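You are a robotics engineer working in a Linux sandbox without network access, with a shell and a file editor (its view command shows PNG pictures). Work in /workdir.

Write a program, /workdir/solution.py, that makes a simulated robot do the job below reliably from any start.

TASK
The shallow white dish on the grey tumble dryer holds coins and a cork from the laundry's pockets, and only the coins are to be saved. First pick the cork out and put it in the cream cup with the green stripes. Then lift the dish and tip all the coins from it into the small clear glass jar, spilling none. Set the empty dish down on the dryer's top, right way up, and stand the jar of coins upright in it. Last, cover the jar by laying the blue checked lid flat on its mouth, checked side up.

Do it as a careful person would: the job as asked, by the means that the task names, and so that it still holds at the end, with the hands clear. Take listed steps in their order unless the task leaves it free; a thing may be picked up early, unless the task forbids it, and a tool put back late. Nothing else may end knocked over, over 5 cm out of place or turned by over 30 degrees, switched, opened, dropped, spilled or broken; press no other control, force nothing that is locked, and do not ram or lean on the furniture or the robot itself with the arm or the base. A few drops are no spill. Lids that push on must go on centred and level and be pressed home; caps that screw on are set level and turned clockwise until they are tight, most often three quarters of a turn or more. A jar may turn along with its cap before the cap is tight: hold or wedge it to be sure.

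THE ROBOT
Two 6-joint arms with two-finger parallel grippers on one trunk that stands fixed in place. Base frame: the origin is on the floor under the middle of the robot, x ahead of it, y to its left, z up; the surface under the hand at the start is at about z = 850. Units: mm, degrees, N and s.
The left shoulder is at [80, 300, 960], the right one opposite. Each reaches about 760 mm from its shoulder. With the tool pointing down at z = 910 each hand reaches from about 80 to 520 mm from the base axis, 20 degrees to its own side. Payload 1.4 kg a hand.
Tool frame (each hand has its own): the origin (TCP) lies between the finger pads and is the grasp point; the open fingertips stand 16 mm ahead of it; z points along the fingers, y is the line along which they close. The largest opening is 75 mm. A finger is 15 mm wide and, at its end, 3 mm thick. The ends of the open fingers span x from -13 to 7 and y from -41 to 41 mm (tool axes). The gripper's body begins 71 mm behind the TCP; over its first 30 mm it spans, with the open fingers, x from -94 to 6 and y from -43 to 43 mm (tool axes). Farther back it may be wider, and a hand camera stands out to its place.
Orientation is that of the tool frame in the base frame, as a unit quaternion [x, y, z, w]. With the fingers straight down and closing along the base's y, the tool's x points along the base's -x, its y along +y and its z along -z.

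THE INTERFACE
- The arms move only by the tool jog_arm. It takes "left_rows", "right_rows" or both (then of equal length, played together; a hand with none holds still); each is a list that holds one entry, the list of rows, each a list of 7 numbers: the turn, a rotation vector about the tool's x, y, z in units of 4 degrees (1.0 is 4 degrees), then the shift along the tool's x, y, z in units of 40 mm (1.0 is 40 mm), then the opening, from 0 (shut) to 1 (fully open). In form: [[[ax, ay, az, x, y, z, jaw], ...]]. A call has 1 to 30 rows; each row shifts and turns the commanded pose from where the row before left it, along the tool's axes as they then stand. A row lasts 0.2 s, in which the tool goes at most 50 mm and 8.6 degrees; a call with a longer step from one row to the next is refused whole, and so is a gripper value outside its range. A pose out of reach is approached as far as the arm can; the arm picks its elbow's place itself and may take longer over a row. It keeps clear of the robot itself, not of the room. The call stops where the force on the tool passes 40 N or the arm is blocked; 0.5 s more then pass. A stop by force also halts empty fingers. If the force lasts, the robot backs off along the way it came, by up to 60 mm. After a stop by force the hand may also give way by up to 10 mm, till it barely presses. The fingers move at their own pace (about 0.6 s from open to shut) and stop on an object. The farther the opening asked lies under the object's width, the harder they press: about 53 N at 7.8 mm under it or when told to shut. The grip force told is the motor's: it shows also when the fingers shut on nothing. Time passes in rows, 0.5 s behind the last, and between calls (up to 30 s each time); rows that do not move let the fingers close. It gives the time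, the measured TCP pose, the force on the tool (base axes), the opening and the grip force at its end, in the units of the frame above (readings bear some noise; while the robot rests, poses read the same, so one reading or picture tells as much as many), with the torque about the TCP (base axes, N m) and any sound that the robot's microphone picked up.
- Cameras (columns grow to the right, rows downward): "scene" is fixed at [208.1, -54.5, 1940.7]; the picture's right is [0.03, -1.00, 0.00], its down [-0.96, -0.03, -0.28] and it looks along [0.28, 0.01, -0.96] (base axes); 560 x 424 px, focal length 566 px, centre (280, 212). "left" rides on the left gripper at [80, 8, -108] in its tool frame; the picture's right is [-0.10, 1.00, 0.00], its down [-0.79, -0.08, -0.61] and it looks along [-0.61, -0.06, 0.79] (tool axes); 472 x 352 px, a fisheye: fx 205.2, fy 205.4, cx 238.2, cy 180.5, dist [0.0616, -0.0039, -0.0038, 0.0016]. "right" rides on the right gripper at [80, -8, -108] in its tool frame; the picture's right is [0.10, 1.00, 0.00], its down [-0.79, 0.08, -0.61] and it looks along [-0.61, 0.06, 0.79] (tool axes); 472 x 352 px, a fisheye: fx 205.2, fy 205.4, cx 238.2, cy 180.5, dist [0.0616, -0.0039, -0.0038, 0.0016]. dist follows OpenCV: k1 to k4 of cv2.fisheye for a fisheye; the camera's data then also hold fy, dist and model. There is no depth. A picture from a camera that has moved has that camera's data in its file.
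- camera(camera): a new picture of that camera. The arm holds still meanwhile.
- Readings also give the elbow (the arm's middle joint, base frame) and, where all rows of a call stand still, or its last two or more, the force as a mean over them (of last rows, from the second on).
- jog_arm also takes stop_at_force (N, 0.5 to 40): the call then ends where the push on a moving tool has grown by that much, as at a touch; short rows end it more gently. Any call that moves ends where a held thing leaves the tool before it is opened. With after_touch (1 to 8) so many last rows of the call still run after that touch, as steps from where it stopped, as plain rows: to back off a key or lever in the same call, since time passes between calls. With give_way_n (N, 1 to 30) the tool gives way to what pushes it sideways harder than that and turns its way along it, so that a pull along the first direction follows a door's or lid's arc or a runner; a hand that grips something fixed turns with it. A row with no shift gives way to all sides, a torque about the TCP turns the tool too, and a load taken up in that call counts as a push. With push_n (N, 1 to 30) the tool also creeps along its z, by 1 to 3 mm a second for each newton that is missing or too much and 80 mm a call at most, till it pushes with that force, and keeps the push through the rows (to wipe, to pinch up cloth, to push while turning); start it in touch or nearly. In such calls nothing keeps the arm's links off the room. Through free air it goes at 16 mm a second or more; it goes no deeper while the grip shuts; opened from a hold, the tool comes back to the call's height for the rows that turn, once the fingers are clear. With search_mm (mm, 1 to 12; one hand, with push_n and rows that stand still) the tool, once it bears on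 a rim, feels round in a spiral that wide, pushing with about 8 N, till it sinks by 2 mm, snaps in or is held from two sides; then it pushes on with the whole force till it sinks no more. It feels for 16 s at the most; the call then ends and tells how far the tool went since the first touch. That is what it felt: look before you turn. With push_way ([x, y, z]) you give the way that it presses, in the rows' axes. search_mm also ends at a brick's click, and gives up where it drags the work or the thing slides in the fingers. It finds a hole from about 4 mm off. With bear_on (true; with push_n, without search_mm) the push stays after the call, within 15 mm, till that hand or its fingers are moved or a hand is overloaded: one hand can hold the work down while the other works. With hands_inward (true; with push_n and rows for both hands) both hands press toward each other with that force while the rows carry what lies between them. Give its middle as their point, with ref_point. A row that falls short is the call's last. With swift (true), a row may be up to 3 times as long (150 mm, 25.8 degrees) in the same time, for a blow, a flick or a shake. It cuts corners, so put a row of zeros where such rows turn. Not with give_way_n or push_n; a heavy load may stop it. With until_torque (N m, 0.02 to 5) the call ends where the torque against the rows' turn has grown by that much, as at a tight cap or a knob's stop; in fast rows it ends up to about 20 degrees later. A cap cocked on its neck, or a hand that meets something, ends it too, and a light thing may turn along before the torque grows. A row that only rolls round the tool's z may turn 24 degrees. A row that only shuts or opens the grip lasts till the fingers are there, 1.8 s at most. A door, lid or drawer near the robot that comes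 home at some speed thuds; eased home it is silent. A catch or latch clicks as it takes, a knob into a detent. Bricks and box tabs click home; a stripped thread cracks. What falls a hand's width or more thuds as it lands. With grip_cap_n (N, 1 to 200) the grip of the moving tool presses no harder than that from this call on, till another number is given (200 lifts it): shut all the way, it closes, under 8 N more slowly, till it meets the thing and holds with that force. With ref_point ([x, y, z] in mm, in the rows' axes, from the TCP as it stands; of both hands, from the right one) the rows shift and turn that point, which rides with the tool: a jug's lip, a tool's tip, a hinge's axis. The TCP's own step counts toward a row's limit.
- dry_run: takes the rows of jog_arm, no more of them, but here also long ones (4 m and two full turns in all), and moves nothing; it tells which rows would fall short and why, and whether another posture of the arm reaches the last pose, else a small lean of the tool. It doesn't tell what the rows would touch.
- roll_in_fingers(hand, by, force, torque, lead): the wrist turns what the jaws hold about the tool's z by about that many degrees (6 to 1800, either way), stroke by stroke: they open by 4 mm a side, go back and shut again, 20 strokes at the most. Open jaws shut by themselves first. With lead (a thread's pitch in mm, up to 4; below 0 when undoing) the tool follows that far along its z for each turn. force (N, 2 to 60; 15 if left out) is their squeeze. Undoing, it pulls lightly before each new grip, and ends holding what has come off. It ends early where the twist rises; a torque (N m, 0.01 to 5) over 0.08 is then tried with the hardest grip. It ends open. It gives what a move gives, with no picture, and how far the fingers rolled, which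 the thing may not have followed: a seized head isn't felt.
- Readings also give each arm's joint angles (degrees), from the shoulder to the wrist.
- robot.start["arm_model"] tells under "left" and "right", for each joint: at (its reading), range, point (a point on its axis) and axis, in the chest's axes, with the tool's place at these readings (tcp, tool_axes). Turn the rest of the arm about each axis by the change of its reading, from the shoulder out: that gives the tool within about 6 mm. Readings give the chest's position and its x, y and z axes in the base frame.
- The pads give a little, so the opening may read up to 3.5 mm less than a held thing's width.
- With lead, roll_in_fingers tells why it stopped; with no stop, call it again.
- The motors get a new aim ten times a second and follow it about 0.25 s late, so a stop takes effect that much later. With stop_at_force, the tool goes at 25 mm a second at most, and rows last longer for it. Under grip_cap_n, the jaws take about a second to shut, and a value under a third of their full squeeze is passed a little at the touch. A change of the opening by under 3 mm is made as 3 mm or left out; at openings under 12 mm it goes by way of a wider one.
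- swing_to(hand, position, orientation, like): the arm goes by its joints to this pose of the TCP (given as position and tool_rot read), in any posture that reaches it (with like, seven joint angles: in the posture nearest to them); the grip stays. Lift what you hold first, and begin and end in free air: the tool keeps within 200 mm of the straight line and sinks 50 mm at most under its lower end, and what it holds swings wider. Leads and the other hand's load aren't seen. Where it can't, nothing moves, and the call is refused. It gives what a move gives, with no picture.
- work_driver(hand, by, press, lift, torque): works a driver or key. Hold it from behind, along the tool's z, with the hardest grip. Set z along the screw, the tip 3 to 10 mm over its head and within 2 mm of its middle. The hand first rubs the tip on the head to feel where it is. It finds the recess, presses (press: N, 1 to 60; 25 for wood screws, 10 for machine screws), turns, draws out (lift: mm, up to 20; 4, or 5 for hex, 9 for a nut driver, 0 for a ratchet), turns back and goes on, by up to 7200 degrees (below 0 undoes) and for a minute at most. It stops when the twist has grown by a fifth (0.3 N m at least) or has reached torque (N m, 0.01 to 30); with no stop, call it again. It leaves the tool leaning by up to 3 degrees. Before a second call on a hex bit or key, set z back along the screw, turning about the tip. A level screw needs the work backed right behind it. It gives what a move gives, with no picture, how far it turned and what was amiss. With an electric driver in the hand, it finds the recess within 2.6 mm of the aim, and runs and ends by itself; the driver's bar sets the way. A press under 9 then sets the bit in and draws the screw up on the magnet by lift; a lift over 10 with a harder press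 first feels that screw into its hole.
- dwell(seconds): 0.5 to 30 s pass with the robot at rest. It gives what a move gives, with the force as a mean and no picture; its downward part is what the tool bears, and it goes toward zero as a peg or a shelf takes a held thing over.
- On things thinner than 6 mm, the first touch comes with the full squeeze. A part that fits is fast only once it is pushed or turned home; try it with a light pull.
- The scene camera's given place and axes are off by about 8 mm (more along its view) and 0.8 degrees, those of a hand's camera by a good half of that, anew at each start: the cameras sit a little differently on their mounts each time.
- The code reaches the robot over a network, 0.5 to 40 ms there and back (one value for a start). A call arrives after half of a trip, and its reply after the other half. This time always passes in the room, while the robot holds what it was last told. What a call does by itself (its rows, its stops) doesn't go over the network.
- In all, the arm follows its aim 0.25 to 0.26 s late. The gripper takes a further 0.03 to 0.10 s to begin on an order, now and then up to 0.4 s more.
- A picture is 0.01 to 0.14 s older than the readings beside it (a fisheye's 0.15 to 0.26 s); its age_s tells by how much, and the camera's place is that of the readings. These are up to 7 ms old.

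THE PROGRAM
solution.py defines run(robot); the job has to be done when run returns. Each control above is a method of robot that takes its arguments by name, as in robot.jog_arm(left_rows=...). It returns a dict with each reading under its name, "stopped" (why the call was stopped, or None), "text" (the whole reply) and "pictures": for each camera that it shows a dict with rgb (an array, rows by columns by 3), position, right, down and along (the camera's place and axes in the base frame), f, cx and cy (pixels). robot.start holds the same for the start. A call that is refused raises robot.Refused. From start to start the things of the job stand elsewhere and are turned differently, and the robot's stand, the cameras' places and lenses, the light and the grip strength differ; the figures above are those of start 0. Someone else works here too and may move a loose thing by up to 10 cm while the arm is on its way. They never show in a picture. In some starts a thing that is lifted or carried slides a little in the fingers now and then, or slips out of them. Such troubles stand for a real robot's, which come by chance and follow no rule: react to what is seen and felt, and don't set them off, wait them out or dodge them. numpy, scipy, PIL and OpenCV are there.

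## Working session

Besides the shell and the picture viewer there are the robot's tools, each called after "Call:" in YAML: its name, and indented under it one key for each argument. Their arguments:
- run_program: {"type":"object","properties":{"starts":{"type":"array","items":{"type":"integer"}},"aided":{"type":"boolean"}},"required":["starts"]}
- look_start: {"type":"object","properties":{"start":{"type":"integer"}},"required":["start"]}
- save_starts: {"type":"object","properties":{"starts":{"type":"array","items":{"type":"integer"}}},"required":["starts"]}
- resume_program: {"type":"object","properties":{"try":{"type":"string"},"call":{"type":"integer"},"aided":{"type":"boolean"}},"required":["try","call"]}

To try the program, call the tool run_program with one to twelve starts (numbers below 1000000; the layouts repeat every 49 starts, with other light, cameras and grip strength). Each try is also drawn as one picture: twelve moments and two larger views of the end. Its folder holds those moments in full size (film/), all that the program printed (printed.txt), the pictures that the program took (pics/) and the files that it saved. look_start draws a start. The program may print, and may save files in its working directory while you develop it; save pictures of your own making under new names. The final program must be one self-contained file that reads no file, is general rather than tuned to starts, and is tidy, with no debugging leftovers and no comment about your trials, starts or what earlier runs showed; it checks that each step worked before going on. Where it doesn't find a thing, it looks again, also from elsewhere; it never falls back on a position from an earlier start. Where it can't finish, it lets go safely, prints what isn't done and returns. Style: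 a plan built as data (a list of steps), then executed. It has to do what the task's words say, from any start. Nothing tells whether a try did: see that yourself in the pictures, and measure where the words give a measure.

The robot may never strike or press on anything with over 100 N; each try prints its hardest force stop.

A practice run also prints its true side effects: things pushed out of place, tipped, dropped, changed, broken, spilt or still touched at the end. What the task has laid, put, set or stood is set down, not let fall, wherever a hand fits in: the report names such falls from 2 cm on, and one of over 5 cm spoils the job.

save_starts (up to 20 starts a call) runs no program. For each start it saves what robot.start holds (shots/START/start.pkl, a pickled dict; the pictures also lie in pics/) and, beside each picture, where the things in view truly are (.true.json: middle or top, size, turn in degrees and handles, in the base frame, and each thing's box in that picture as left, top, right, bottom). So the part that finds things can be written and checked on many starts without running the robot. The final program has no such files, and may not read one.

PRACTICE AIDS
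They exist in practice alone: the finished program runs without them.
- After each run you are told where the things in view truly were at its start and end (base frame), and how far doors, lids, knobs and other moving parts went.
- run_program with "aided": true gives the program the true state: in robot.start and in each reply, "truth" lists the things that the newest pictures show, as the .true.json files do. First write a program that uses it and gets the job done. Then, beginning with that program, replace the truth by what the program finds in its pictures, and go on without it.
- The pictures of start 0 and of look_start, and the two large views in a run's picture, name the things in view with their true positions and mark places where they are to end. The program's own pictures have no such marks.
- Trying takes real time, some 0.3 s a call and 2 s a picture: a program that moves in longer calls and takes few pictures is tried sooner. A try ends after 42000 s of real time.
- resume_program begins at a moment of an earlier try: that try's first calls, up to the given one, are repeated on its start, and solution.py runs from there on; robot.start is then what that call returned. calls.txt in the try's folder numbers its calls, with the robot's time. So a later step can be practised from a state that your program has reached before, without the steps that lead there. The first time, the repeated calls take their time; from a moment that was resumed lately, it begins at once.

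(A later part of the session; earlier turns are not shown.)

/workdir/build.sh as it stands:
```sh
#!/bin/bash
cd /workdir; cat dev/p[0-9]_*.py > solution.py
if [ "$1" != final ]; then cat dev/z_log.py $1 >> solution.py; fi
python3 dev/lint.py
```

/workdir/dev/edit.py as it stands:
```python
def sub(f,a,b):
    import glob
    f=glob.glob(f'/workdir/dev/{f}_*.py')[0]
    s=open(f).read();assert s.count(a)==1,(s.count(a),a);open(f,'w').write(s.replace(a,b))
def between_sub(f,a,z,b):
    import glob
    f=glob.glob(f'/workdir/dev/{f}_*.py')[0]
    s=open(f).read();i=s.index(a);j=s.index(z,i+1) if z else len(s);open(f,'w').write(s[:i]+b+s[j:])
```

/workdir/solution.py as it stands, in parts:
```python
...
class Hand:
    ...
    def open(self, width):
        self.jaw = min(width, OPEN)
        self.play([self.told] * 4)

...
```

```bash
cd /workdir && ./build.sh final && cp solution.py dev/final_v2.txt && wc -l solution.py && grep -n -i -E "truth|pickle|open\(|debug|start [0-9]|trial|earlier|_MERIT|imwrite|savez" solution.py; cat dev/lint.py; cat dev/p2_view.py dev/p5_search.py
```

```text
1817 solution.py
414:        """Edge response at trial pixels (points, trials, 2), in units of a clear edge."""
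448:            trial = (pixels.mean(0) + (pixels - pixels.mean(0)) * scale)[:, None] + shifts
449:            score = np.tanh(self.strength(view, edges, trial, normals) / 1.5).mean(0) - 0.008 * unlikely
451:                best, found = score.max(), trial[:, score.argmax()]
499:            trial, seen = world.copy(), sightings + [first]
500:            trial.solve(self, seen, (200, 10, 3))
502:                seen = [trial.trace(s.view, s.name, *trial.expected(s.view, s.name)[:3], reach) for s in seen]
503:                new_strain = trial.solve(self, seen, (reach, reach * 0.7))
504:            if trial.support(seen[-1]) > 0.45 and new_strain < strain + 22:
505:                world, sightings, strain = trial, seen, new_strain
512:            trial, held = self.copy(), pose(turn(swing)) @ self.local[name]
513:            trial.put(name, held, 4 * sliding(held, 2) + spread(3, 1), self.parent[name])
514:            fit, seen = trial.fitted([(view, name)])
516:                trial.local[name] = fit.local[name]
517:                best, outcome = fit.borne_out(seen, name) + 0.03, trial
577:    trial, found = world.copy(), []
580:        trial.put(name, pose(seat[:3, :3], (x, y, seat[2, 3])), standing(1))
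581:        if not sample(view.clear, trial.pixels(view, name, circle(40, 10, 6))).any():
583:        edges, _, normals, _ = trial.expected(view, name, unhidden=False)
585:        placed = apply(trial[name], edges.points)[:, None] + offsets
586:        pixels = view.project(apply(inverse(trial[view.frame]), placed))
587:        score = np.mean(np.tanh(trial.strength(view, edges, pixels, normals) / 1.5) * sample(view.clear, pixels), 0)
590:        found += [(score[peak], shifted(trial[name], offsets[peak])) for peak in np.flatnonzero(peaks)]
613:        trial = world.copy()
614:        trial.put(name, frame, resting(frame, 3 if view.bend is None else 10))
615:        trial.fade('scene', 0.0, spread(0.1, 3))
616:        if tried >= 6 or not can_rest(world, name, frame) or looks_right(trial, view, name) < 0.4:
619:        trial, seen = trial.fitted([(view, name)], search=False)
621:            support, share = trial.support(seen[0]), trial.expected(view, name)[3]
622:            merit = support * (looks_right(trial, view, name) * share) ** 0.3
624:                best, winner = merit, trial
914:    def open(self, width):
1326:            trial = self.world.copy()
1327:            trial.forget(name)
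1328:            merit = search(trial, view, name, candidates(trial, view, name, seat, region))
1330:                best = 1 - merit, trial
1457:            hand.open(OPENING[name])
1492:        hand.open(hand.width + (OPEN if name in ('jar', 'lid') else 12))
1548:                hand.open(hand.width + 12)
1564:                hand.open(hand.width + 12)
import dis,builtins,sys,ast,types,re
sys.path.insert(0,'/workdir');import solution
src=open('/workdir/solution.py').read()
def walk(c):
    for i in dis.get_instructions(c):
        if i.opname=='LOAD_GLOBAL' and not hasattr(solution,i.argval) and not hasattr(builtins,i.argval) and i.argval[0]!='_': print('UNDEFINED',i.argval,'in',c.co_name)
    for k in c.co_consts:
        if isinstance(k,types.CodeType): walk(k)
walk(compile(src,'s','exec'))
main=src.split('# ---- development')[0]
for n in ast.walk(ast.parse(main)):
    names=[n.name] if isinstance(n,(ast.FunctionDef,ast.ClassDef)) else [t.id for t in n.targets if isinstance(t,ast.Name)] if isinstance(n,ast.Assign) else []
    for x in names:
        if x!='run' and x[:2]!='__' and len(re.findall(r'\b'+x+r'\b',main))<2: print('UNUSED',x)
for i,l in enumerate(main.split('\n')):
    if len(l)>120: print('LONG',i+1,l[:60])


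# ---------------------------------------------------------------- pictures

TINTS = {'light': (0.3, 0.45, 0.25), 'either': (0.3, 0.45, 0.25), 'metal': (0.1, 0.25, 0.65),
         'dark': (-0.3, -0.45, -0.25), 'glass': (-0.3, -0.45, -0.25),
         'blue': (-1.2, 0.0, 0.8), 'brown': (0.8, 0.0, -1.0), 'green': (-1.0, 1.0, -0.5)}
WHITE = 1.25                # times as bright as the top; glass dims such a ground all over, others in a band


class View:
    """One picture, white-balanced, with its lens."""

    def __init__(self, frame, picture):
        self.frame = frame
        self.focal = np.array([picture['f'], picture.get('fy', picture['f'])])
        self.centre = np.array([picture['cx'], picture['cy']]) - 0.5
        self.bend = picture['dist'] if picture.get('model') == 'fisheye' else None
        rgb = np.asarray(picture['rgb'], np.float32)
        rows, columns = np.indices(rgb.shape[:2])
        self.clear = np.zeros(rgb.shape[:2], bool)
        self.clear[3:-3, 3:-3] = True
        if self.bend is not None:
            self.clear &= np.hypot(columns - self.centre[0], rows - self.centre[1]) < 1.13 * self.focal[0]
        grey = self.clear & (rgb.min(2) > 60) & (rgb.min(2) > 0.7 * rgb.max(2)) & (rgb.max(2) < 175)
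        self.rgb = rgb / np.median(rgb[grey if grey.sum() > 500 else self.clear], axis=0).clip(20)
        self.tints = {}

    def project(self, points):
        """Pixels of points given in the camera's frame."""
        across, depth = points[..., :2], points[..., 2:]
        if self.bend is None:
            return self.centre + self.focal * across / np.maximum(depth, 1.0)
        radius = np.linalg.norm(across, axis=-1, keepdims=True) + 1e-9
        angle = np.minimum(np.arctan2(radius, depth), 1.7)
        bent = angle * np.polyval([*self.bend[::-1], 1.0], angle ** 2)
        return self.centre + self.focal * across * bent / radius

    def tint(self, name):
        if name not in self.tints:
            self.tints[name] = cv2.GaussianBlur(self.rgb @ np.float32(TINTS[name]), (0, 0), 0.7)
        return self.tints[name]

    def response(self, tint, pixels, inward):
        """How much more of a tint there is inside these edge points than outside."""
        image, along = self.tint(tint), inward[..., ::-1] * [1.3, -1.3]

        def strip(offset):
            middle = pixels + offset * inward
            return sum(sample(image, middle + k * along) for k in (-1, 0, 1)) / 3

        step = strip(1.0) - strip(-1.0)
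        if tint == 'glass':
            band = strip(1.0) - np.minimum(strip(4.0), strip(8.0)) + 0.02
            return np.where(strip(-2.0) < -WHITE, step, np.minimum(step, band))
        return np.abs(step) if tint in ('either', 'metal') else step

    def blank_room(self):
        """Mark all large brown areas: the floor, and the shelf that may hang in front of the top."""
        brown = cv2.GaussianBlur(0.7 * self.rgb[..., 0] - self.rgb[..., 2], (0, 0), 1.5) > 0
        labels = ndimage.label(ndimage.binary_opening(brown, iterations=3))[0]
        large = (labels > 0) & (np.bincount(labels.ravel())[labels] > 3500)
        self.clear &= ~ndimage.binary_dilation(large, iterations=2)

    def blank(self, corners):
        """Mark a convex block, given in the camera's frame, as being in the way."""
        cover = np.zeros(self.clear.shape, np.uint8)
        hull = cv2.convexHull(np.int32(np.clip(self.project(corners), -2000, 2000)))
        cv2.polylines(cv2.fillConvexPoly(cover, hull, 1), [hull], True, 1, 5)
        self.clear &= cover == 0


def sample(image, pixels):
    """Bilinear values of an image at an array of pixels, 0 outside."""
    if not pixels.size:
        return np.zeros(pixels.shape[:-1] + image.shape[2:])
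    flat = np.float32(pixels).reshape(len(pixels), -1, 2)
    values = cv2.remap(np.float32(image), flat, None, cv2.INTER_LINEAR)
    return values.reshape(pixels.shape[:-1] + image.shape[2:])


# ---------------------------------------------------------------- finding things anew

def corky(rgb):
    """Whether colours are the brown of cork rather than the yellow of brass."""
    red, green, blue = np.moveaxis(rgb, -1, 0)
    return (red > 0.35) & (blue < 0.62 * red) & (blue > 0.27 * red) & (
        np.abs((green - blue) / (red - blue + 1e-6) - 0.53) < 0.11)


def looks_right(world, view, name):
    """The share of a thing's expected patch that has its colour; for the jar, of the plain ground round it."""
    def colours(points):
        pixels = world.pixels(view, name, points)
        return sample(view.rgb, pixels)[sample(view.clear, pixels) > 0.5]

    rings = {'jar': ((38, 34), (46, 34)), 'cork': ((6, 10), (6, 19), (6, 28))}.get(
        name, [(share * RADIUS[name], HEIGHT[name]) for share in (0.3, 0.55, 0.8)])
    rgb = colours(np.vstack([circle(radius, z, 20) for radius, z in rings]))
    around = colours(circle(36, 0) @ world[name][:3, :3] + HEIGHT[name] / 2 * UP)
    if not len(rgb) or (name == 'cork' and np.sum(around[:, 2] < 0.6 * around[:, 0] + 0.1) > 0.3 * len(around)):
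        return 0.0
    red, _, blue = rgb.T
    pale = rgb.min(1) / (rgb.max(1) + 1e-6)
    return float(np.mean({'dish': (pale > 0.72) & (red > 0.9),
                          'cup': (pale > 0.55) & (red > 1.06 * blue),
                          'lid': blue > 1.08 * red,
                          'cork': corky(rgb),
                          'jar': (pale > 0.8) & (red > 0.5)}[name]))


def seats(name, handled):
    """The ways in which a thing may rest, the usual one first, as poses over the base's origin."""
    heights = {'cork': (FLOOR, 0), 'jar': (0, FLOOR), 'lid': (0, FLOOR + RESTS['lid', 'jar'])}.get(name, (0,))
    heights = heights if handled else heights[:1]
    yield from (pose(at=(TOP + height) * UP) for height in heights)
    if name == 'cork':
        for height, yaw in itertools.product(heights[::-1], range(0, 180, 20)):
            yield pose(aim(yaw, 0), (TOP + height + RADIUS[name]) * UP)


def candidates(world, view, name, seat, region):
    """Likely poses, best first, for a thing seated like this anywhere in a region of the top."""
    trial, found = world.copy(), []
    offsets = np.c_[np.mgrid[-39:40:3, -39:40:3].reshape(2, -1).T, np.zeros(27 * 27)]
    for x, y in itertools.product(*(np.arange(low + 39, high + 39, 78) for low, high in zip(*region))):
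        trial.put(name, pose(seat[:3, :3], (x, y, seat[2, 3])), standing(1))
        if not sample(view.clear, trial.pixels(view, name, circle(40, 10, 6))).any():
            continue
        edges, _, normals, _ = trial.expected(view, name, unhidden=False)
        edges, normals = pick(edges, slice(None, None, 2)), normals[::2]
        placed = apply(trial[name], edges.points)[:, None] + offsets
        pixels = view.project(apply(inverse(trial[view.frame]), placed))
        score = np.mean(np.tanh(trial.strength(view, edges, pixels, normals) / 1.5) * sample(view.clear, pixels), 0)
        score *= np.all(offsets[:, :2] + (x, y) <= region[1], axis=1)
        peaks = (score == ndimage.maximum_filter(score.reshape(27, 27), 9).ravel()) & (score > 0.25)
        found += [(score[peak], shifted(trial[name], offsets[peak])) for peak in np.flatnonzero(peaks)]
    return [frame for _, frame in sorted(found, key=lambda item: -item[0])]


def can_rest(world, name, frame):
    """Whether what is known to be beneath this pose would bear the thing at that height."""
    middle, ground = apply(frame, HEIGHT[name] / 2 * UP), TOP
    for other in PROFILE:
        if other == name or other not in world or world.parent[other]:
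            continue
        distance, rise = np.linalg.norm((world.at(other) - middle)[:2]), world.at(other)[2] - frame[2, 3]
        if (name, other) in RESTS and distance < RADIUS[other]:
            ground = world.at(other)[2] + RESTS[name, other]
        elif abs(rise) < 15 and abs(rise - RESTS.get((other, name), np.inf)) > 4:
            if distance < 0.7 * (RADIUS[other] + RADIUS[name]):
                return False
    return abs(frame[2, 3] - RADIUS[name] * (lean(frame) > 45) - ground) < 5


def search(world, view, name, frames):
    """Try a thing at these poses and keep the one the picture bears out best; tells whether one did."""
    best, winner, tried = 0.0, None, 0
    for frame in frames:
        trial = world.copy()
        trial.put(name, frame, resting(frame, 3 if view.bend is None else 10))
        trial.fade('scene', 0.0, spread(0.1, 3))
        if tried >= 6 or not can_rest(world, name, frame) or looks_right(trial, view, name) < 0.4:
            continue
        tried += 1
        trial, seen = trial.fitted([(view, name)], search=False)
        if seen:
            support, share = trial.support(seen[0]), trial.expected(view, name)[3]
            merit = support * (looks_right(trial, view, name) * share) ** 0.3
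            if support > 0.6 and share > 0.45 and merit > best:
                best, winner = merit, trial
    if winner:
        world.put(name, winner[name], resting(winner[name], 40))
        world.adopt(world.fitted([(view, name)], search=False)[0])
    return best


def glints(view, pixels, shown):
    """Which points of a millimetre grid on a plain ground show fine detail, and which brass or copper."""
    colour = cv2.GaussianBlur(np.log(sample(view.rgb, pixels) + 0.05), (0, 0), 0.6)
    detail = ndimage.morphological_gradient(colour, (4, 4, 1)).max(2)
    return (shown & (detail > max(0.1, 3.5 * np.percentile(detail[shown], 35))),
            shown & (colour[..., 0] - colour[..., 2] > 0.35))


def count_near(mask, radius):
    """How many points of a mask lie in the disc round each point."""
    disc = np.hypot(*np.mgrid[-radius:radius + 1, -radius:radius + 1]) <= radius
    return cv2.filter2D(np.float32(mask), -1, np.float32(disc))


def find_coins(world, view):
    """The middles of the coins in the dish's frame; None if too little of its floor shows."""
    grid = np.dstack([*np.mgrid[-38:39, -38:39], np.full((77, 77), FLOOR + 2)])
    radius = np.linalg.norm(grid[..., :2], axis=2)
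    sight = apply(inverse(world['dish']), world.at(view.frame)) - grid
    at_rim = grid + sight * (HEIGHT['dish'] - FLOOR - 2) / np.maximum(sight[..., 2:], 1)
    pixels = world.pixels(view, 'dish', grid)
    shown = (sample(view.clear, pixels) > 0.99) & (np.linalg.norm(at_rim[..., :2], axis=2) < RADIUS['dish'] - 4)
    shown = ndimage.binary_erosion(shown, iterations=3, border_value=1) & (radius < 37)
    if shown.sum() < 0.5 * (radius < 37).sum():
        return None
    metal, coins = np.logical_or(*glints(view, pixels, shown)), []
    area = np.maximum(count_near(shown, RADIUS['coin']), 0.7 * COIN_AREA)
    while True:
        cover = count_near(metal, RADIUS['coin']) / area * (radius < 26)
        if cover.max() < 0.45:
            return coins
        patches = ndimage.label(cover > cover.max() - 0.02)[0]
        coins.append(grid[patches == patches.flat[cover.argmax()]].mean(0))
        metal &= np.linalg.norm(grid - coins[-1], axis=2) > RADIUS['coin'] + 2
        metal &= np.linalg.norm(grid - grid.reshape(-1, 3)[cover.argmax()], axis=2) > RADIUS['coin']


def stray_coin(world, view, top):
    """Where a coin lies on the bare top, or None."""
    for name in PROFILE:
        if name in world:
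            rings = [circle(radius + (27 if name == 'cup' else 3), z) for radius, z in PROFILE[name]]
            view.blank(apply(inverse(world[view.frame]) @ world[name], np.vstack(rings)))
    x, y = np.mgrid[top[0, 0] + 12:top[1, 0] - 12, top[0, 1] + 12:top[1, 1] - 12]
    grid = np.dstack([x, y, np.full(x.shape, TOP)])
    pixels = view.project(apply(inverse(world[view.frame]), grid))
    shown = sample(view.clear, pixels) > 0.99
    if not shown.any():
        return None
    detail, warm = glints(view, pixels, shown)
    around = count_near(detail, 24) - count_near(detail, 18)
    merit = (count_near(detail | warm, RADIUS['coin']) + count_near(warm, RADIUS['coin']) - around) / COIN_AREA
    return grid.reshape(-1, 3)[merit.argmax()] if merit.max() > 0.7 else None


def warm_share(world, view, name):
    """The share of the cup's mouth that shows cork, or of the jar's floor that shows brass or copper."""
    radius, height, yellowest = (42, HEIGHT['cup'], 0.78) if name == 'cup' else (22, 6, 1.0)
    pixels = world.pixels(view, name, np.vstack([circle(each, height, 2 * each) for each in range(2, radius, 3)]))
    red, green, blue = sample(view.rgb, pixels).T
    warm = (red > 0.3) & (blue < 0.6 * red) & (green < yellowest * red)
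    return float(np.mean(warm & (sample(view.clear, pixels) > 0.5)))


def find_top(world, view):
    """Corners of the plain grey surface that the known things stand on."""
    cell, origin = 4.0, np.array([200.0, -800.0])
    grid = np.moveaxis(np.mgrid[:200, :400], 0, -1) * cell + origin
    pixels = view.project(apply(inverse(world[view.frame]), np.dstack([grid, np.full(grid.shape[:2], TOP)])))
    rgb = cv2.GaussianBlur(sample(view.rgb, pixels), (0, 0), 0.8)
    light = np.log(rgb.mean(2) + 0.05)
    plain = (ndimage.morphological_gradient(light, 3) < 0.08) & (rgb.min(2) > 0.75 * rgb.max(2))
    plain = ndimage.binary_opening(plain & (sample(view.clear, pixels) > 0.5), iterations=2)
    labels = ndimage.label(plain)[0]
    near = np.any([np.linalg.norm(grid - world.at(name)[:2], axis=2) < RADIUS[name] + 50
                   for name in PROFILE if name in world], axis=0)
    if not (near & plain).any():
        return np.array([grid[near].min(0), grid[near].max(0)])
    top = labels == np.bincount(labels[near & plain]).argmax()
    front, back = np.flatnonzero(top.sum(1) > 0.25 * top.sum(1).max())[[0, -1]]
    widths = top[front:front + int(0.6 * TOP_DEPTH / cell)].sum(0)
    right, left = np.flatnonzero(widths > 0.3 * widths.max())[[0, -1]]
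    return np.array([(front, right), (min(back, front + TOP_DEPTH / cell), left)]) * cell + origin
```

```bash
cd /workdir && cat dev/p4_world.py
```

```text
# ---------------------------------------------------------------- where everything is

def spread(degrees, mm):
    """Covariance of a pose: three turns, then three shifts."""
    return np.diag(np.r_[np.radians(np.broadcast_to(degrees, 3)), np.broadcast_to(mm, 3)] ** 2)


def standing(mm):
    return spread(0.05, (mm, mm, 0.1))


def resting(frame, mm):
    """Covariance of a thing that can only slide and swivel on a level surface."""
    axes = np.kron(np.eye(2), frame[:3, :3])
    return axes.T @ spread((0.05, 0.05, 10), (mm, mm, 0.3)) @ axes


def sliding(held, mm):
    """Covariance of a held thing that may have slid or swung between the pads."""
    about_pads = np.kron(np.eye(2), held[:3, :3].T)
    about_pads[3:, :3] = held[:3, :3].T @ np.cross(np.eye(3), held[:3, 3]).T
    return about_pads @ spread((1, 3, 1), (mm, 0.3, mm)) @ about_pads.T


HAND_SPREAD = spread(3.0, 4.5)
CONTRAST = {**dict.fromkeys(TINTS, 0.08), 'glass': 0.035, 'green': 0.05}

# Edge points of one shape (in its frame) and where one view shows them.
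Sighting = namedtuple('Sighting', 'view name points pixels normals weights')


class World:
    """Poses of the cameras, hands and things with their joint uncertainty, corrected by pictures.

    A pose is relative to its parent: a hand for that hand's camera or load, else the base.
    """

    FRAMES = ['scene', *HANDS, 'left eye', 'right eye', *PROFILE]

    def __init__(self):
        self.local, self.parent = {}, {}
        self.opening = dict.fromkeys(HANDS, OPEN)
        self.doubt = np.eye(6 * len(self.FRAMES))

    def __getitem__(self, name):
        return self[self.parent[name]] @ self.local[name] if self.parent[name] else self.local[name]

    def __contains__(self, name):
        return name in self.local

    def copy(self):
        twin = World()
        twin.adopt(self)
        return twin

    def adopt(self, other):
        self.local, self.parent = dict(other.local), dict(other.parent)
        self.opening, self.doubt = dict(other.opening), other.doubt.copy()

    def block(self, name):
        return slice(6 * self.FRAMES.index(name), 6 * self.FRAMES.index(name) + 6)

    def at(self, name):
        return self[name][:3, 3]

    def put(self, name, frame, doubt, parent=None):
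        self.local[name], self.parent[name] = frame, parent
        self.fade(name, 0.0, doubt)

    def forget(self, name):
        self.local.pop(name, None)

    def fade(self, name, kept, doubt):
        """Keep only a share of what is known about a pose and make up the rest from a prior."""
        block = self.block(name)
        self.doubt[block] *= kept
        self.doubt[:, block] *= kept
        self.doubt[block, block] += (1 - kept ** 2) * doubt

    def loosen(self, name, doubt):
        self.doubt[self.block(name), self.block(name)] += doubt

    def pixels(self, view, name, points):
        return view.project(apply(inverse(self[view.frame]) @ self[name], points))

    def slopes(self, view, name, points):
        """How the pixels of a shape's points move with every pose: (points, 2, unknowns)."""
        placed, camera = apply(self[name], points), inverse(self[view.frame])
        seen = apply(camera, placed)
        per_mm = np.stack([view.project(seen + 0.01 * axis) - view.project(seen)
                           for axis in camera[:3, :3].T], 2) * 100
        result = np.zeros((len(points), 2, len(self.doubt)))
        for frame, sign in ((name, 1), (view.frame, -1)):
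            for link in filter(None, (frame, self.parent[frame])):
                shift = per_mm @ self[link][:3, :3]
                spin = np.cross(apply(inverse(self[link]), placed)[:, None], shift)
                result[:, :, self.block(link)] += sign * np.concatenate([spin, shift], 2)
        return result

    def expected(self, view, name, unhidden=True):
        """A shape's unhidden edge points with their pixels and inward normals, and their share."""
        eye = self.at(view.frame)
        own_eye = apply(inverse(self[name]), eye)
        if name in HANDS:
            edges = finger_edges(self.opening[name])
        else:
            edges = thing_edges(name, own_eye, bool(self.parent[name]))
        shown = np.ones(len(edges.points), bool)
        if unhidden and name in PROFILE:
            shown = sample(view.clear, self.pixels(view, name, edges.points)) > 0.99
            shown &= traceable(name, own_eye, bool(self.parent[name]))
            for other in ('dish', 'cup', 'lid', 'cork'):
                if other != name and other in self:
                    into = inverse(self[other])
                    shown &= ~hides(other, apply(into @ self[name], edges.points), apply(into, eye))
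        edges = pick(edges, shown)
        pixels = self.pixels(view, name, edges.points)
        normals = unit(self.pixels(view, name, edges.points + 0.1 * edges.along) - pixels)[:, ::-1] * (1, -1)
        inward = self.pixels(view, name, edges.points + 0.1 * edges.inward) - pixels
        normals *= np.sign(np.sum(normals * inward, axis=1))[:, None]
        return edges, pixels, normals, shown.mean()

    @staticmethod
    def strength(view, edges, pixels, normals):
        """Edge response at trial pixels (points, trials, 2), in units of a clear edge."""
        result = np.zeros(pixels.shape[:2])
        for tint in set(edges.tint):
            rows = edges.tint == tint
            result[rows] = view.response(tint, pixels[rows], normals[rows, None]) / CONTRAST[tint]
        return result

    def trace(self, view, name, edges, pixels, normals, reach):
        """Find each edge point in the picture along its normal."""
        steps = np.arange(-reach - 1, reach + 1.01, 0.25)
        strength = self.strength(view, edges, pixels[:, None] + steps[:, None] * normals[:, None], normals)
        strength = ndimage.gaussian_filter1d(strength, 1.5, axis=1, mode='nearest')
        before, peak, after = strength[:, :-2], strength[:, 1:-1], strength[:, 2:]
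        merit = np.where((peak > before) & (peak >= after), peak, 0) * np.exp(-0.5 * (steps[1:-1] / reach) ** 2)
        best = np.arange(len(pixels)), merit.argmax(1)
        curve = np.minimum(before + after - 2 * peak, -1e-9)[best]
        offset = steps[1:-1][best[1]] + 0.25 * np.clip((before - after)[best] / (2 * curve), -1, 1)
        weights = np.where(merit[best] > 0, np.clip(1.5 * peak[best] - 0.5, 0, 1), 0)
        return Sighting(view, name, edges.points, pixels + offset[:, None] * normals, normals, weights)

    def spot(self, view, name):
        """Search for a shape wherever its uncertainty allows it to be."""
        edges, pixels, normals, share = self.expected(view, name)
        if share < 0.25:
            return None
        slope = self.slopes(view, name, edges.points).mean(0)
        doubt = slope @ self.doubt @ slope.T + 1.5 * np.eye(2)
        reach = int(min(4 * np.sqrt(doubt.diagonal().max()), 90))
        step = 2 if reach > 16 else 1
        shifts = np.mgrid[-reach:reach + 1:step, -reach:reach + 1:step].reshape(2, -1).T
        unlikely = np.sum(shifts @ np.linalg.inv(doubt) * shifts, axis=1)
        shifts, unlikely = shifts[unlikely < 16], unlikely[unlikely < 16]
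        best, found = -np.inf, None
        for scale in (0.94, 1.0, 1.06) if view.bend is not None and reach > 12 else (1.0,):
            trial = (pixels.mean(0) + (pixels - pixels.mean(0)) * scale)[:, None] + shifts
            score = np.tanh(self.strength(view, edges, trial, normals) / 1.5).mean(0) - 0.008 * unlikely
            if score.max() > best:
                best, found = score.max(), trial[:, score.argmax()]
        return self.trace(view, name, edges, found, normals, 3.0) if best > 0.2 else None

    def misses(self, sighting):
        """How far, in pixels, the found edges lie from the expected ones."""
        expected = self.pixels(sighting.view, sighting.name, sighting.points)
        return np.sum((sighting.pixels - expected) * sighting.normals, axis=1)

    def support(self, sighting):
        """The share of a shape's unhidden edge that the picture bears out."""
        if len(sighting.points) < 10:
            return 0.0
        return float(np.mean(sighting.weights * (np.abs(self.misses(sighting)) < 1.0)))

    def borne_out(self, sightings, name, view=None):
        """The best support for a thing among some sightings, or among those of one view."""
        return max((self.support(s) for s in sightings if s.name == name and view in (None, s.view)), default=0.0)

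    def solve(self, prior, sightings, tolerance):
        """Set all poses to what best fits the prior and the sightings; returns the strain on the prior."""
        firmness = np.linalg.inv(prior.doubt)
        change = np.zeros(len(firmness))
        for name, frame in prior.local.items():
            step = inverse(frame) @ self.local[name]
            change[self.block(name)] = np.r_[np.radians(turn_vector(step[:3, :3])), step[:3, 3]]
        for softness in tolerance:
            normal, pull = firmness.copy(), -firmness @ change
            for seen in sightings:
                rows = np.einsum('pij,pi->pj', self.slopes(seen.view, seen.name, seen.points), seen.normals)
                miss = self.misses(seen)
                weights = seen.weights / (1 + (miss / softness) ** 2) ** 2 * (0.4 if seen.name == 'jar' else 1.0)
                normal += rows.T @ (rows * weights[:, None])
                pull += rows.T @ (weights * miss)
            change += np.linalg.solve(normal, pull)
            for name, frame in prior.local.items():
                step = change[self.block(name)]
                self.local[name] = frame @ pose(turn(np.degrees(step[:3])), step[3:])
        doubt = np.linalg.inv(normal)
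        self.doubt = (doubt + doubt.T) / 2
        return change @ firmness @ change

    def fitted(self, wanted, search=True):
        """Fit (view, name) pairs one after another; returns the new world and the accepted sightings."""
        world, sightings, strain = self.copy(), [], 0.0
        for view, name in wanted:
            first = world.spot(view, name) if search else world.trace(view, name, *world.expected(view, name)[:3], 3.0)
            if first is None:
                continue
            trial, seen = world.copy(), sightings + [first]
            trial.solve(self, seen, (200, 10, 3))
            for reach in (3.0, 2.0, 1.5):
                seen = [trial.trace(s.view, s.name, *trial.expected(s.view, s.name)[:3], reach) for s in seen]
                new_strain = trial.solve(self, seen, (reach, reach * 0.7))
            if trial.support(seen[-1]) > 0.45 and new_strain < strain + 22:
                world, sightings, strain = trial, seen, new_strain
        return world, sightings

    def with_slide(self, view, name, unslid):
        """A copy with a held thing swung about the pads, if the picture bears that out better; else None."""
        best, outcome = max(0.62, unslid + 0.2), None
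        for swing in itertools.product((0, -9, -18, 9) if name == 'dish' else (0,), (0, -12, 12, -26, 26), (0,)):
            trial, held = self.copy(), pose(turn(swing)) @ self.local[name]
            trial.put(name, held, 4 * sliding(held, 2) + spread(3, 1), self.parent[name])
            fit, seen = trial.fitted([(view, name)])
            if fit.borne_out(seen, name) > best:
                trial.local[name] = fit.local[name]
                best, outcome = fit.borne_out(seen, name) + 0.03, trial
        return outcome

    def matched(self, views):
        """Fit all things in view, in the order that bears most of them out."""
        wanted = [(view, name) for name in PROFILE if name in self for view in views
                  if self.expected(view, name)[3] > 0.25]
        best, outcome = 0.0, (self, [])
        for first in range(min(3, len(wanted))):
            fit, seen = self.fitted(wanted[first:] + wanted[:first])
            merit = sum(map(fit.support, seen)) - 0.05 * first
            if merit > best:
                best, outcome = merit, (fit, seen)
            if len(seen) == len(wanted):
                break
        return outcome
```

```bash
cd /workdir && grep -c -w guess dev/p[0-9]_*.py | tr '\n' ' '; cat > /tmp/e.py <<'EOF'
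exec(open('/workdir/dev/edit.py').read())
sub('p4','Edge response at trial pixels (points, trials, 2), in units of a clear edge.','Edge response at several pixels for each point (points, pixels, 2), in units of a clear edge.')
sub('p5','bears out best; tells whether one did.','bears out best; returns its merit, or 0.')
EOF
python3 /tmp/e.py; sed -i 's/\btrial\b/guess/g' dev/p[0-9]_*.py; ./build.sh final && cp solution.py dev/final_v2.txt; grep -c -i trial solution.py; tail -12 solution.py
```

```text
dev/p0_head.py:0 dev/p1_geom.py:0 dev/p2_view.py:0 dev/p3_shapes.py:0 dev/p4_world.py:0 dev/p5_search.py:0 dev/p6_arm.py:0 dev/p7_plan.py:0 dev/p8_job.py:0 dev/p9_steps.py:0 0
        except Setback as setback:
            print(f'Setback while letting go: {setback}.')


def run(robot):
    bot = Robot(robot)
    try:
        carry_out(bot, PLAN)
        print('All steps are done.')
    except Unfinished as unfinished:
        let_go(bot)
        print('Not done: ' + '; '.join(step.words for step in PLAN[PLAN.index(*unfinished.args):]) + '.')
```

Call:
run_program:
  starts: [30,31,32,33,34]

```text
start 30: the program ran to its end; ended at 375 s after 299 calls; force stops 0; side effects: none; picture: runs/043_start30/film.png
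truly, at the start (base frame, mm): cork middle [621.0, -152.0, 878.0], turned -90.0 degrees; rinsed cider cup middle [811.0, 81.0, 879.0], turned -12.0 degrees; trinket dish middle [609.0, -170.0, 862.0], turned -90.0 degrees; yoghurt jar middle [577.0, -45.0, 884.0], turned -21.0 degrees; coin middle [603.0, -184.0, 863.0], turned -170.0 degrees; coin middle [625.0, -186.0, 861.0], turned -51.0 degrees; tumble dryer top top [585.0, 0.0, 850.0], turned -90.0 degrees; spare jam lid middle [575.0, 200.0, 855.0], turned 38.0 degrees; tumble dryer water tank middle [368.0, 188.0, 768.0], slid to 0.0 (shut 0.0, open 200.0); tumble dryer program dial middle [286.0, 5.0, 776.0], turned to 0.0 degrees (shut 0.0, open 315.0); guest towel middle [570.0, 650.0, 861.0], its own corners [[354.0, 776.0, 853.0], [355.0, 768.0, 859.0], [352.0, 763.0, 864.0], [370.0, 770.0, 870.0]], 26% lying open
truly, at the end (base frame, mm): cork middle [783.0, 83.0, 874.0], turned -97.0 degrees; rinsed cider cup middle [809.0, 80.0, 879.0], turned -12.0 degrees; trinket dish middle [475.0, 62.0, 862.0], turned -62.0 degrees; yoghurt jar middle [473.0, 62.0, 892.0], turned -6.0 degrees; coin middle [469.0, 71.0, 863.0], turned -3.0 degrees; coin middle [468.0, 54.0, 866.0], turned 169.0 degrees; coin middle [477.0, 66.0, 865.0], turned 167.0 degrees; tumble dryer top top [585.0, 0.0, 850.0], turned -90.0 degrees; spare jam lid middle [474.0, 63.0, 931.0], turned 20.0 degrees; tumble dryer water tank middle [368.0, 188.0, 768.0], slid to 0.0 (shut 0.0, open 200.0)
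truly, parts that move: tumble dryer water tank slides from 0 (shut) to 200 (open) mm: 0 at the start, 0 to 0 on the way, 0 at the end; tumble dryer program dial turns from 0 (shut) to 315 (open) degrees: 0 at the start, 0 to 0 on the way, 0 at the end; washing machine start button slides from 0 (shut) to 2 (open) mm: -0 at the start, -0 to -0 on the way, -0 at the end; washing machine power button slides from 0 (shut) to 2 (open) mm: -0 at the start, -0 to -0 on the way, -0 at the end; washing machine program dial turns from 0 (shut) to 315 (open) degrees: 0 at the start, 0 to 0 on the way, 0 at the end; tumble dryer start button slides from 0 (shut) to 2 (open) mm: -0 at the start, -0 to -0 on the way, -0 at the end; tumble dryer power button slides from 0 (shut) to 2 (open) mm: -0 at the start, -0 to -0 on the way, -0 at the end
All steps are done.

start 31: the program ran to its end; ended at 305 s after 265 calls; force stops 0; side effects: none; picture: runs/043_start31/film.png
truly, at the start (base frame, mm): cork middle [599.0, -102.0, 878.0], turned -90.0 degrees; rinsed cider cup middle [728.0, -2.0, 879.0], turned -45.0 degrees; trinket dish middle [587.0, -120.0, 862.0], turned -90.0 degrees; yoghurt jar middle [496.0, 36.0, 884.0], turned 61.0 degrees; coin middle [581.0, -134.0, 863.0], turned -170.0 degrees; coin middle [603.0, -136.0, 861.0], turned -51.0 degrees; tumble dryer top top [585.0, 50.0, 850.0], turned -90.0 degrees; spare jam lid middle [689.0, 225.0, 855.0], turned -51.0 degrees; tumble dryer water tank middle [368.0, 238.0, 768.0], slid to 0.0 (shut 0.0, open 200.0); tumble dryer program dial middle [286.0, 55.0, 776.0], turned to 0.0 degrees (shut 0.0, open 315.0); guest towel middle [570.0, 700.0, 861.0], its own corners [[354.0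, 826.0, 853.0], [355.0, 818.0, 859.0], [352.0, 813.0, 864.0], [370.0, 820.0, 870.0]], 26% lying open
truly, at the end (base frame, mm): cork middle [723.0, 7.0, 874.0], turned -96.0 degrees; rinsed cider cup middle [728.0, -2.0, 879.0], turned -45.0 degrees; trinket dish middle [398.0, 165.0, 862.0], turned -52.0 degrees; yoghurt jar middle [399.0, 166.0, 892.0], turned 71.0 degrees; coin middle [389.0, 169.0, 863.0], turned -117.0 degrees; coin middle [403.0, 156.0, 866.0], turned -54.0 degrees; coin middle [396.0, 162.0, 866.0], turned -81.0 degrees; tumble dryer top top [585.0, 50.0, 850.0], turned -90.0 degrees; spare jam lid middle [398.0, 168.0, 931.0], turned -65.0 degrees; guest towel middle [570.0, 700.0, 861.0], its own corners [[354.0, 826.0, 853.0], [355.0, 818.0, 859.0], [352.0, 813.0, 864.0], [370.0, 820.0, 870.0]], 26% lying open; tumble dryer water tank middle [368.0, 238.0, 768.0], slid to 0.0 (shut 0.0, open 200.0); tumble dryer start button middle [294.0, -205.0, 760.0], slid to -0.0 (shut 0.0, open 2.0)
truly, parts that move: tumble dryer water tank slides from 0 (shut) to 200 (open) mm: 0 at the start, 0 to 0 on the way, 0 at the end; tumble dryer program dial turns from 0 (shut) to 315 (open) degrees: 0 at the start, 0 to 0 on the way, 0 at the end; washing machine start button slides from 0 (shut) to 2 (open) mm: -0 at the start, -0 to -0 on the way, -0 at the end; washing machine power button slides from 0 (shut) to 2 (open) mm: -0 at the start, -0 to -0 on the way, -0 at the end; tumble dryer start button slides from 0 (shut) to 2 (open) mm: -0 at the start, -0 to -0 on the way, -0 at the end; tumble dryer power button slides from 0 (shut) to 2 (open) mm: -0 at the start, -0 to -0 on the way, -0 at the end; washing machine program dial turns from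 0 (shut) to 315 (open) degrees: 0 at the start, 0 to 0 on the way, 0 at the end; tumble dryer door turns from 0 (shut) to 130 (open) degrees: 0 at the start, 0 to 0 on the way, 0 at the end
All steps are done.

start 32: the program ran to its end; ended at 327 s after 258 calls; force stops 0; side effects: none; picture: runs/043_start32/film.png
truly, at the start (base frame, mm): cork middle [627.0, -252.0, 878.0], turned -90.0 degrees; rinsed cider cup middle [813.0, -104.0, 879.0], turned -65.0 degrees; trinket dish middle [615.0, -270.0, 862.0], turned -90.0 degrees; yoghurt jar middle [464.0, -30.0, 884.0], turned 149.0 degrees; coin middle [609.0, -284.0, 863.0], turned -170.0 degrees; coin middle [631.0, -286.0, 861.0], turned -51.0 degrees; tumble dryer top top [585.0, -100.0, 850.0], turned -90.0 degrees; spare jam lid middle [503.0, 137.0, 855.0], turned -137.0 degrees; washing machine start button middle [304.0, 295.0, 760.0], slid to -0.0 (shut 0.0, open 2.0); tumble dryer start button middle [294.0, -355.0, 760.0], slid to -0.0 (shut 0.0, open 2.0); tumble dryer power button middle [294.0, -250.0, 760.0], slid to -0.0 (shut 0.0, open 2.0); washing machine power button middle [304.0, 400.0, 760.0], slid to -0.0 (shut 0.0, open 2.0); tumble dryer water tank middle [368.0, 88.0, 768.0], slid to 0.0 (shut 0.0, open 200.0); tumble dryer program dial middle [286.0, -95.0, 776.0], turned to 0.0 degrees (shut 0.0, open 315.0); washing machine program dial middle [296.0, 555.0, 776.0], turned to 0.0 degrees (shut 0.0, open 315.0); guest towel middle [570.0, 550.0, 861.0], its own corners [[354.0, 676.0, 853.0], [355.0, 668.0, 859.0], [352.0, 663.0, 864.0], [370.0, 670.0, 870.0]], 26% lying open
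truly, at the end (base frame, mm): cork middle [820.0, -91.0, 875.0], turned -95.0 degrees; rinsed cider cup middle [813.0, -104.0, 879.0], turned -65.0 degrees; trinket dish middle [397.0, -181.0, 862.0], turned -74.0 degrees; yoghurt jar middle [398.0, -182.0, 892.0], turned 134.0 degrees; coin middle [392.0, -173.0, 863.0], turned 50.0 degrees; coin middle [403.0, -194.0, 872.0], turned 177.0 degrees; coin middle [404.0, -191.0, 872.0], turned 163.0 degrees; tumble dryer top top [585.0, -100.0, 850.0], turned -90.0 degrees; spare jam lid middle [398.0, -181.0, 931.0], turned -172.0 degrees; tumble dryer start button middle [294.0, -355.0, 760.0], slid to -0.0 (shut 0.0, open 2.0); guest towel middle [570.0, 550.0, 861.0], its own corners [[354.0, 676.0, 853.0], [355.0, 668.0, 859.0], [352.0, 663.0, 864.0], [370.0, 670.0, 870.0]], 26% lying open
truly, parts that move: washing machine start button slides from 0 (shut) to 2 (open) mm: -0 at the start, -0 to -0 on the way, -0 at the end; tumble dryer start button slides from 0 (shut) to 2 (open) mm: -0 at the start, -0 to -0 on the way, -0 at the end; tumble dryer power button slides from 0 (shut) to 2 (open) mm: -0 at the start, -0 to -0 on the way, -0 at the end; washing machine power button slides from 0 (shut) to 2 (open) mm: -0 at the start, -0 to -0 on the way, -0 at the end; tumble dryer water tank slides from 0 (shut) to 200 (open) mm: 0 at the start, 0 to 0 on the way, 0 at the end; tumble dryer program dial turns from 0 (shut) to 315 (open) degrees: 0 at the start, 0 to 0 on the way, 0 at the end; washing machine program dial turns from 0 (shut) to 315 (open) degrees: 0 at the start, 0 to 0 on the way, 0 at the end; washing machine soap drawer slides from 0 (shut) to 200 (open) mm: 0 at the start, 0 to 0 on the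 way, 0 at the end
All steps are done.

start 33: the program ran to its end; ended at 288 s after 251 calls; force stops 0; side effects: none; picture: runs/043_start33/film.png
truly, at the start (base frame, mm): cork middle [542.0, -152.0, 878.0], turned -90.0 degrees; rinsed cider cup middle [723.0, -6.0, 879.0], turned 56.0 degrees; trinket dish middle [530.0, -170.0, 862.0], turned -90.0 degrees; yoghurt jar middle [486.0, 48.0, 884.0], turned -132.0 degrees; coin middle [524.0, -184.0, 863.0], turned -170.0 degrees; coin middle [546.0, -186.0, 861.0], turned -51.0 degrees; tumble dryer top top [585.0, 0.0, 850.0], turned -90.0 degrees; spare jam lid middle [530.0, 165.0, 855.0], turned 52.0 degrees; tumble dryer water tank middle [368.0, 188.0, 768.0], slid to 0.0 (shut 0.0, open 200.0); washing machine start button middle [304.0, 395.0, 760.0], slid to -0.0 (shut 0.0, open 2.0); washing machine power button middle [304.0, 500.0, 760.0], slid to -0.0 (shut 0.0, open 2.0); tumble dryer program dial middle [286.0, 5.0, 776.0], turned to 0.0 degrees (shut 0.0, open 315.0); washing machine program dial middle [296.0, 655.0, 776.0], turned to 0.0 degrees (shut 0.0, open 315.0); guest towel middle [570.0, 650.0, 861.0], its own corners [[354.0, 776.0, 853.0], [355.0, 768.0, 859.0], [352.0, 763.0, 864.0], [370.0, 770.0, 870.0]], 26% lying open
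truly, at the end (base frame, mm): cork middle [704.0, -19.0, 874.0], turned -118.0 degrees; rinsed cider cup middle [723.0, -6.0, 879.0], turned 56.0 degrees; trinket dish middle [394.0, -86.0, 862.0], turned -84.0 degrees; yoghurt jar middle [396.0, -85.0, 892.0], turned -150.0 degrees; coin middle [398.0, -82.0, 863.0], turned 65.0 degrees; coin middle [393.0, -81.0, 865.0], turned -29.0 degrees; coin middle [414.0, -85.0, 874.0], turned 70.0 degrees; tumble dryer top top [585.0, 0.0, 850.0], turned -90.0 degrees; spare jam lid middle [395.0, -86.0, 931.0], turned 19.0 degrees; guest towel middle [570.0, 650.0, 861.0], its own corners [[354.0, 776.0, 853.0], [355.0, 768.0, 859.0], [352.0, 763.0, 864.0], [370.0, 770.0, 870.0]], 26% lying open; tumble dryer water tank middle [368.0, 188.0, 768.0], slid to 0.0 (shut 0.0, open 200.0)
truly, parts that move: tumble dryer water tank slides from 0 (shut) to 200 (open) mm: 0 at the start, 0 to 0 on the way, 0 at the end; washing machine start button slides from 0 (shut) to 2 (open) mm: -0 at the start, -0 to -0 on the way, -0 at the end; washing machine power button slides from 0 (shut) to 2 (open) mm: -0 at the start, -0 to -0 on the way, -0 at the end; tumble dryer program dial turns from 0 (shut) to 315 (open) degrees: 0 at the start, 0 to 0 on the way, 0 at the end; washing machine program dial turns from 0 (shut) to 315 (open) degrees: 0 at the start, 0 to 0 on the way, 0 at the end; tumble dryer start button slides from 0 (shut) to 2 (open) mm: -0 at the start, -0 to -0 on the way, -0 at the end; tumble dryer power button slides from 0 (shut) to 2 (open) mm: -0 at the start, -0 to -0 on the way, -0 at the end; tumble dryer door turns from 0 (shut) to 130 (open) degrees: 0 at the start, 0 to 0 on the way, 0 at the end
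All steps are done.

start 34: the program ran to its end; ended at 348 s after 294 calls; force stops 0; side effects: none; picture: runs/043_start34/film.png
truly, at the start (base frame, mm): cork middle [639.0, -202.0, 878.0], turned -90.0 degrees; rinsed cider cup middle [699.0, -52.0, 879.0], turned -73.0 degrees; trinket dish middle [627.0, -220.0, 862.0], turned -90.0 degrees; yoghurt jar middle [565.0, -68.0, 884.0], turned -9.0 degrees; coin middle [621.0, -234.0, 863.0], turned -170.0 degrees; coin middle [643.0, -236.0, 861.0], turned -51.0 degrees; tumble dryer top top [585.0, -50.0, 850.0], turned -90.0 degrees; spare jam lid middle [638.0, 76.0, 855.0], turned 75.0 degrees; tumble dryer water tank middle [368.0, 138.0, 768.0], slid to 0.0 (shut 0.0, open 200.0); tumble dryer program dial middle [286.0, -45.0, 776.0], turned to 0.0 degrees (shut 0.0, open 315.0); washing machine program dial middle [296.0, 605.0, 776.0], turned to 0.0 degrees (shut 0.0, open 315.0); guest towel middle [570.0, 600.0, 861.0], its own corners [[354.0, 726.0, 853.0], [355.0, 718.0, 859.0], [352.0, 713.0, 864.0], [370.0, 720.0, 870.0]], 26% lying open
truly, at the end (base frame, mm): cork middle [705.0, -34.0, 875.0], turned -78.0 degrees; rinsed cider cup middle [699.0, -52.0, 879.0], turned -73.0 degrees; trinket dish middle [446.0, -181.0, 862.0], turned -64.0 degrees; yoghurt jar middle [565.0, -68.0, 884.0], turned -9.0 degrees; coin middle [729.0, -183.0, 851.0], turned -167.0 degrees; coin middle [566.0, -76.0, 855.0], turned 15.0 degrees; coin middle [570.0, -60.0, 857.0], turned 33.0 degrees; tumble dryer top top [585.0, -50.0, 850.0], turned -90.0 degrees; spare jam lid middle [638.0, 76.0, 855.0], turned 75.0 degrees; washing machine program dial middle [296.0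, 605.0, 776.0], turned to 0.0 degrees (shut 0.0, open 315.0); washing machine power button middle [304.0, 450.0, 760.0], slid to -0.0 (shut 0.0, open 2.0); washing machine start button middle [304.0, 345.0, 760.0], slid to -0.0 (shut 0.0, open 2.0); guest towel middle [570.0, 600.0, 861.0], its own corners [[354.0, 726.0, 853.0], [355.0, 718.0, 859.0], [352.0, 713.0, 864.0], [370.0, 720.0, 870.0]], 26% lying open; tumble dryer water tank middle [368.0, 138.0, 768.0], slid to 0.0 (shut 0.0, open 200.0)
truly, parts that move: tumble dryer water tank slides from 0 (shut) to 200 (open) mm: 0 at the start, 0 to 0 on the way, 0 at the end; tumble dryer program dial turns from 0 (shut) to 315 (open) degrees: 0 at the start, 0 to 0 on the way, 0 at the end; washing machine program dial turns from 0 (shut) to 315 (open) degrees: 0 at the start, 0 to 0 on the way, 0 at the end; washing machine start button slides from 0 (shut) to 2 (open) mm: -0 at the start, -0 to -0 on the way, -0 at the end; washing machine power button slides from 0 (shut) to 2 (open) mm: -0 at the start, -0 to -0 on the way, -0 at the end; tumble dryer start button slides from 0 (shut) to 2 (open) mm: -0 at the start, -0 to -0 on the way, -0 at the end; tumble dryer power button slides from 0 (shut) to 2 (open) mm: -0 at the start, -0 to -0 on the way, -0 at the end
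Setback: the place chosen for the right hand does not do any more.
Setback: the dish slipped out of the fingers.
A coin has been spilt.
Setback: stopped in row 20 (right hand): the arm was blocked; the commanded pose is now the measured one.
A coin has been spilt.
Setback: the fingers missed the coin.
A coin has been spilt.
Setback: no hand can bring the coin to its place.
A coin has been spilt.
Setback: no hand can bring the coin to its place.
A coin has been spilt.
Setback: no hand can bring the coin to its place.
A coin has been spilt.
Setback: no hand can bring the coin to its place.
Not done: leave no coin on the top; stand the jar in the dish; lay the lid on the jar.
```

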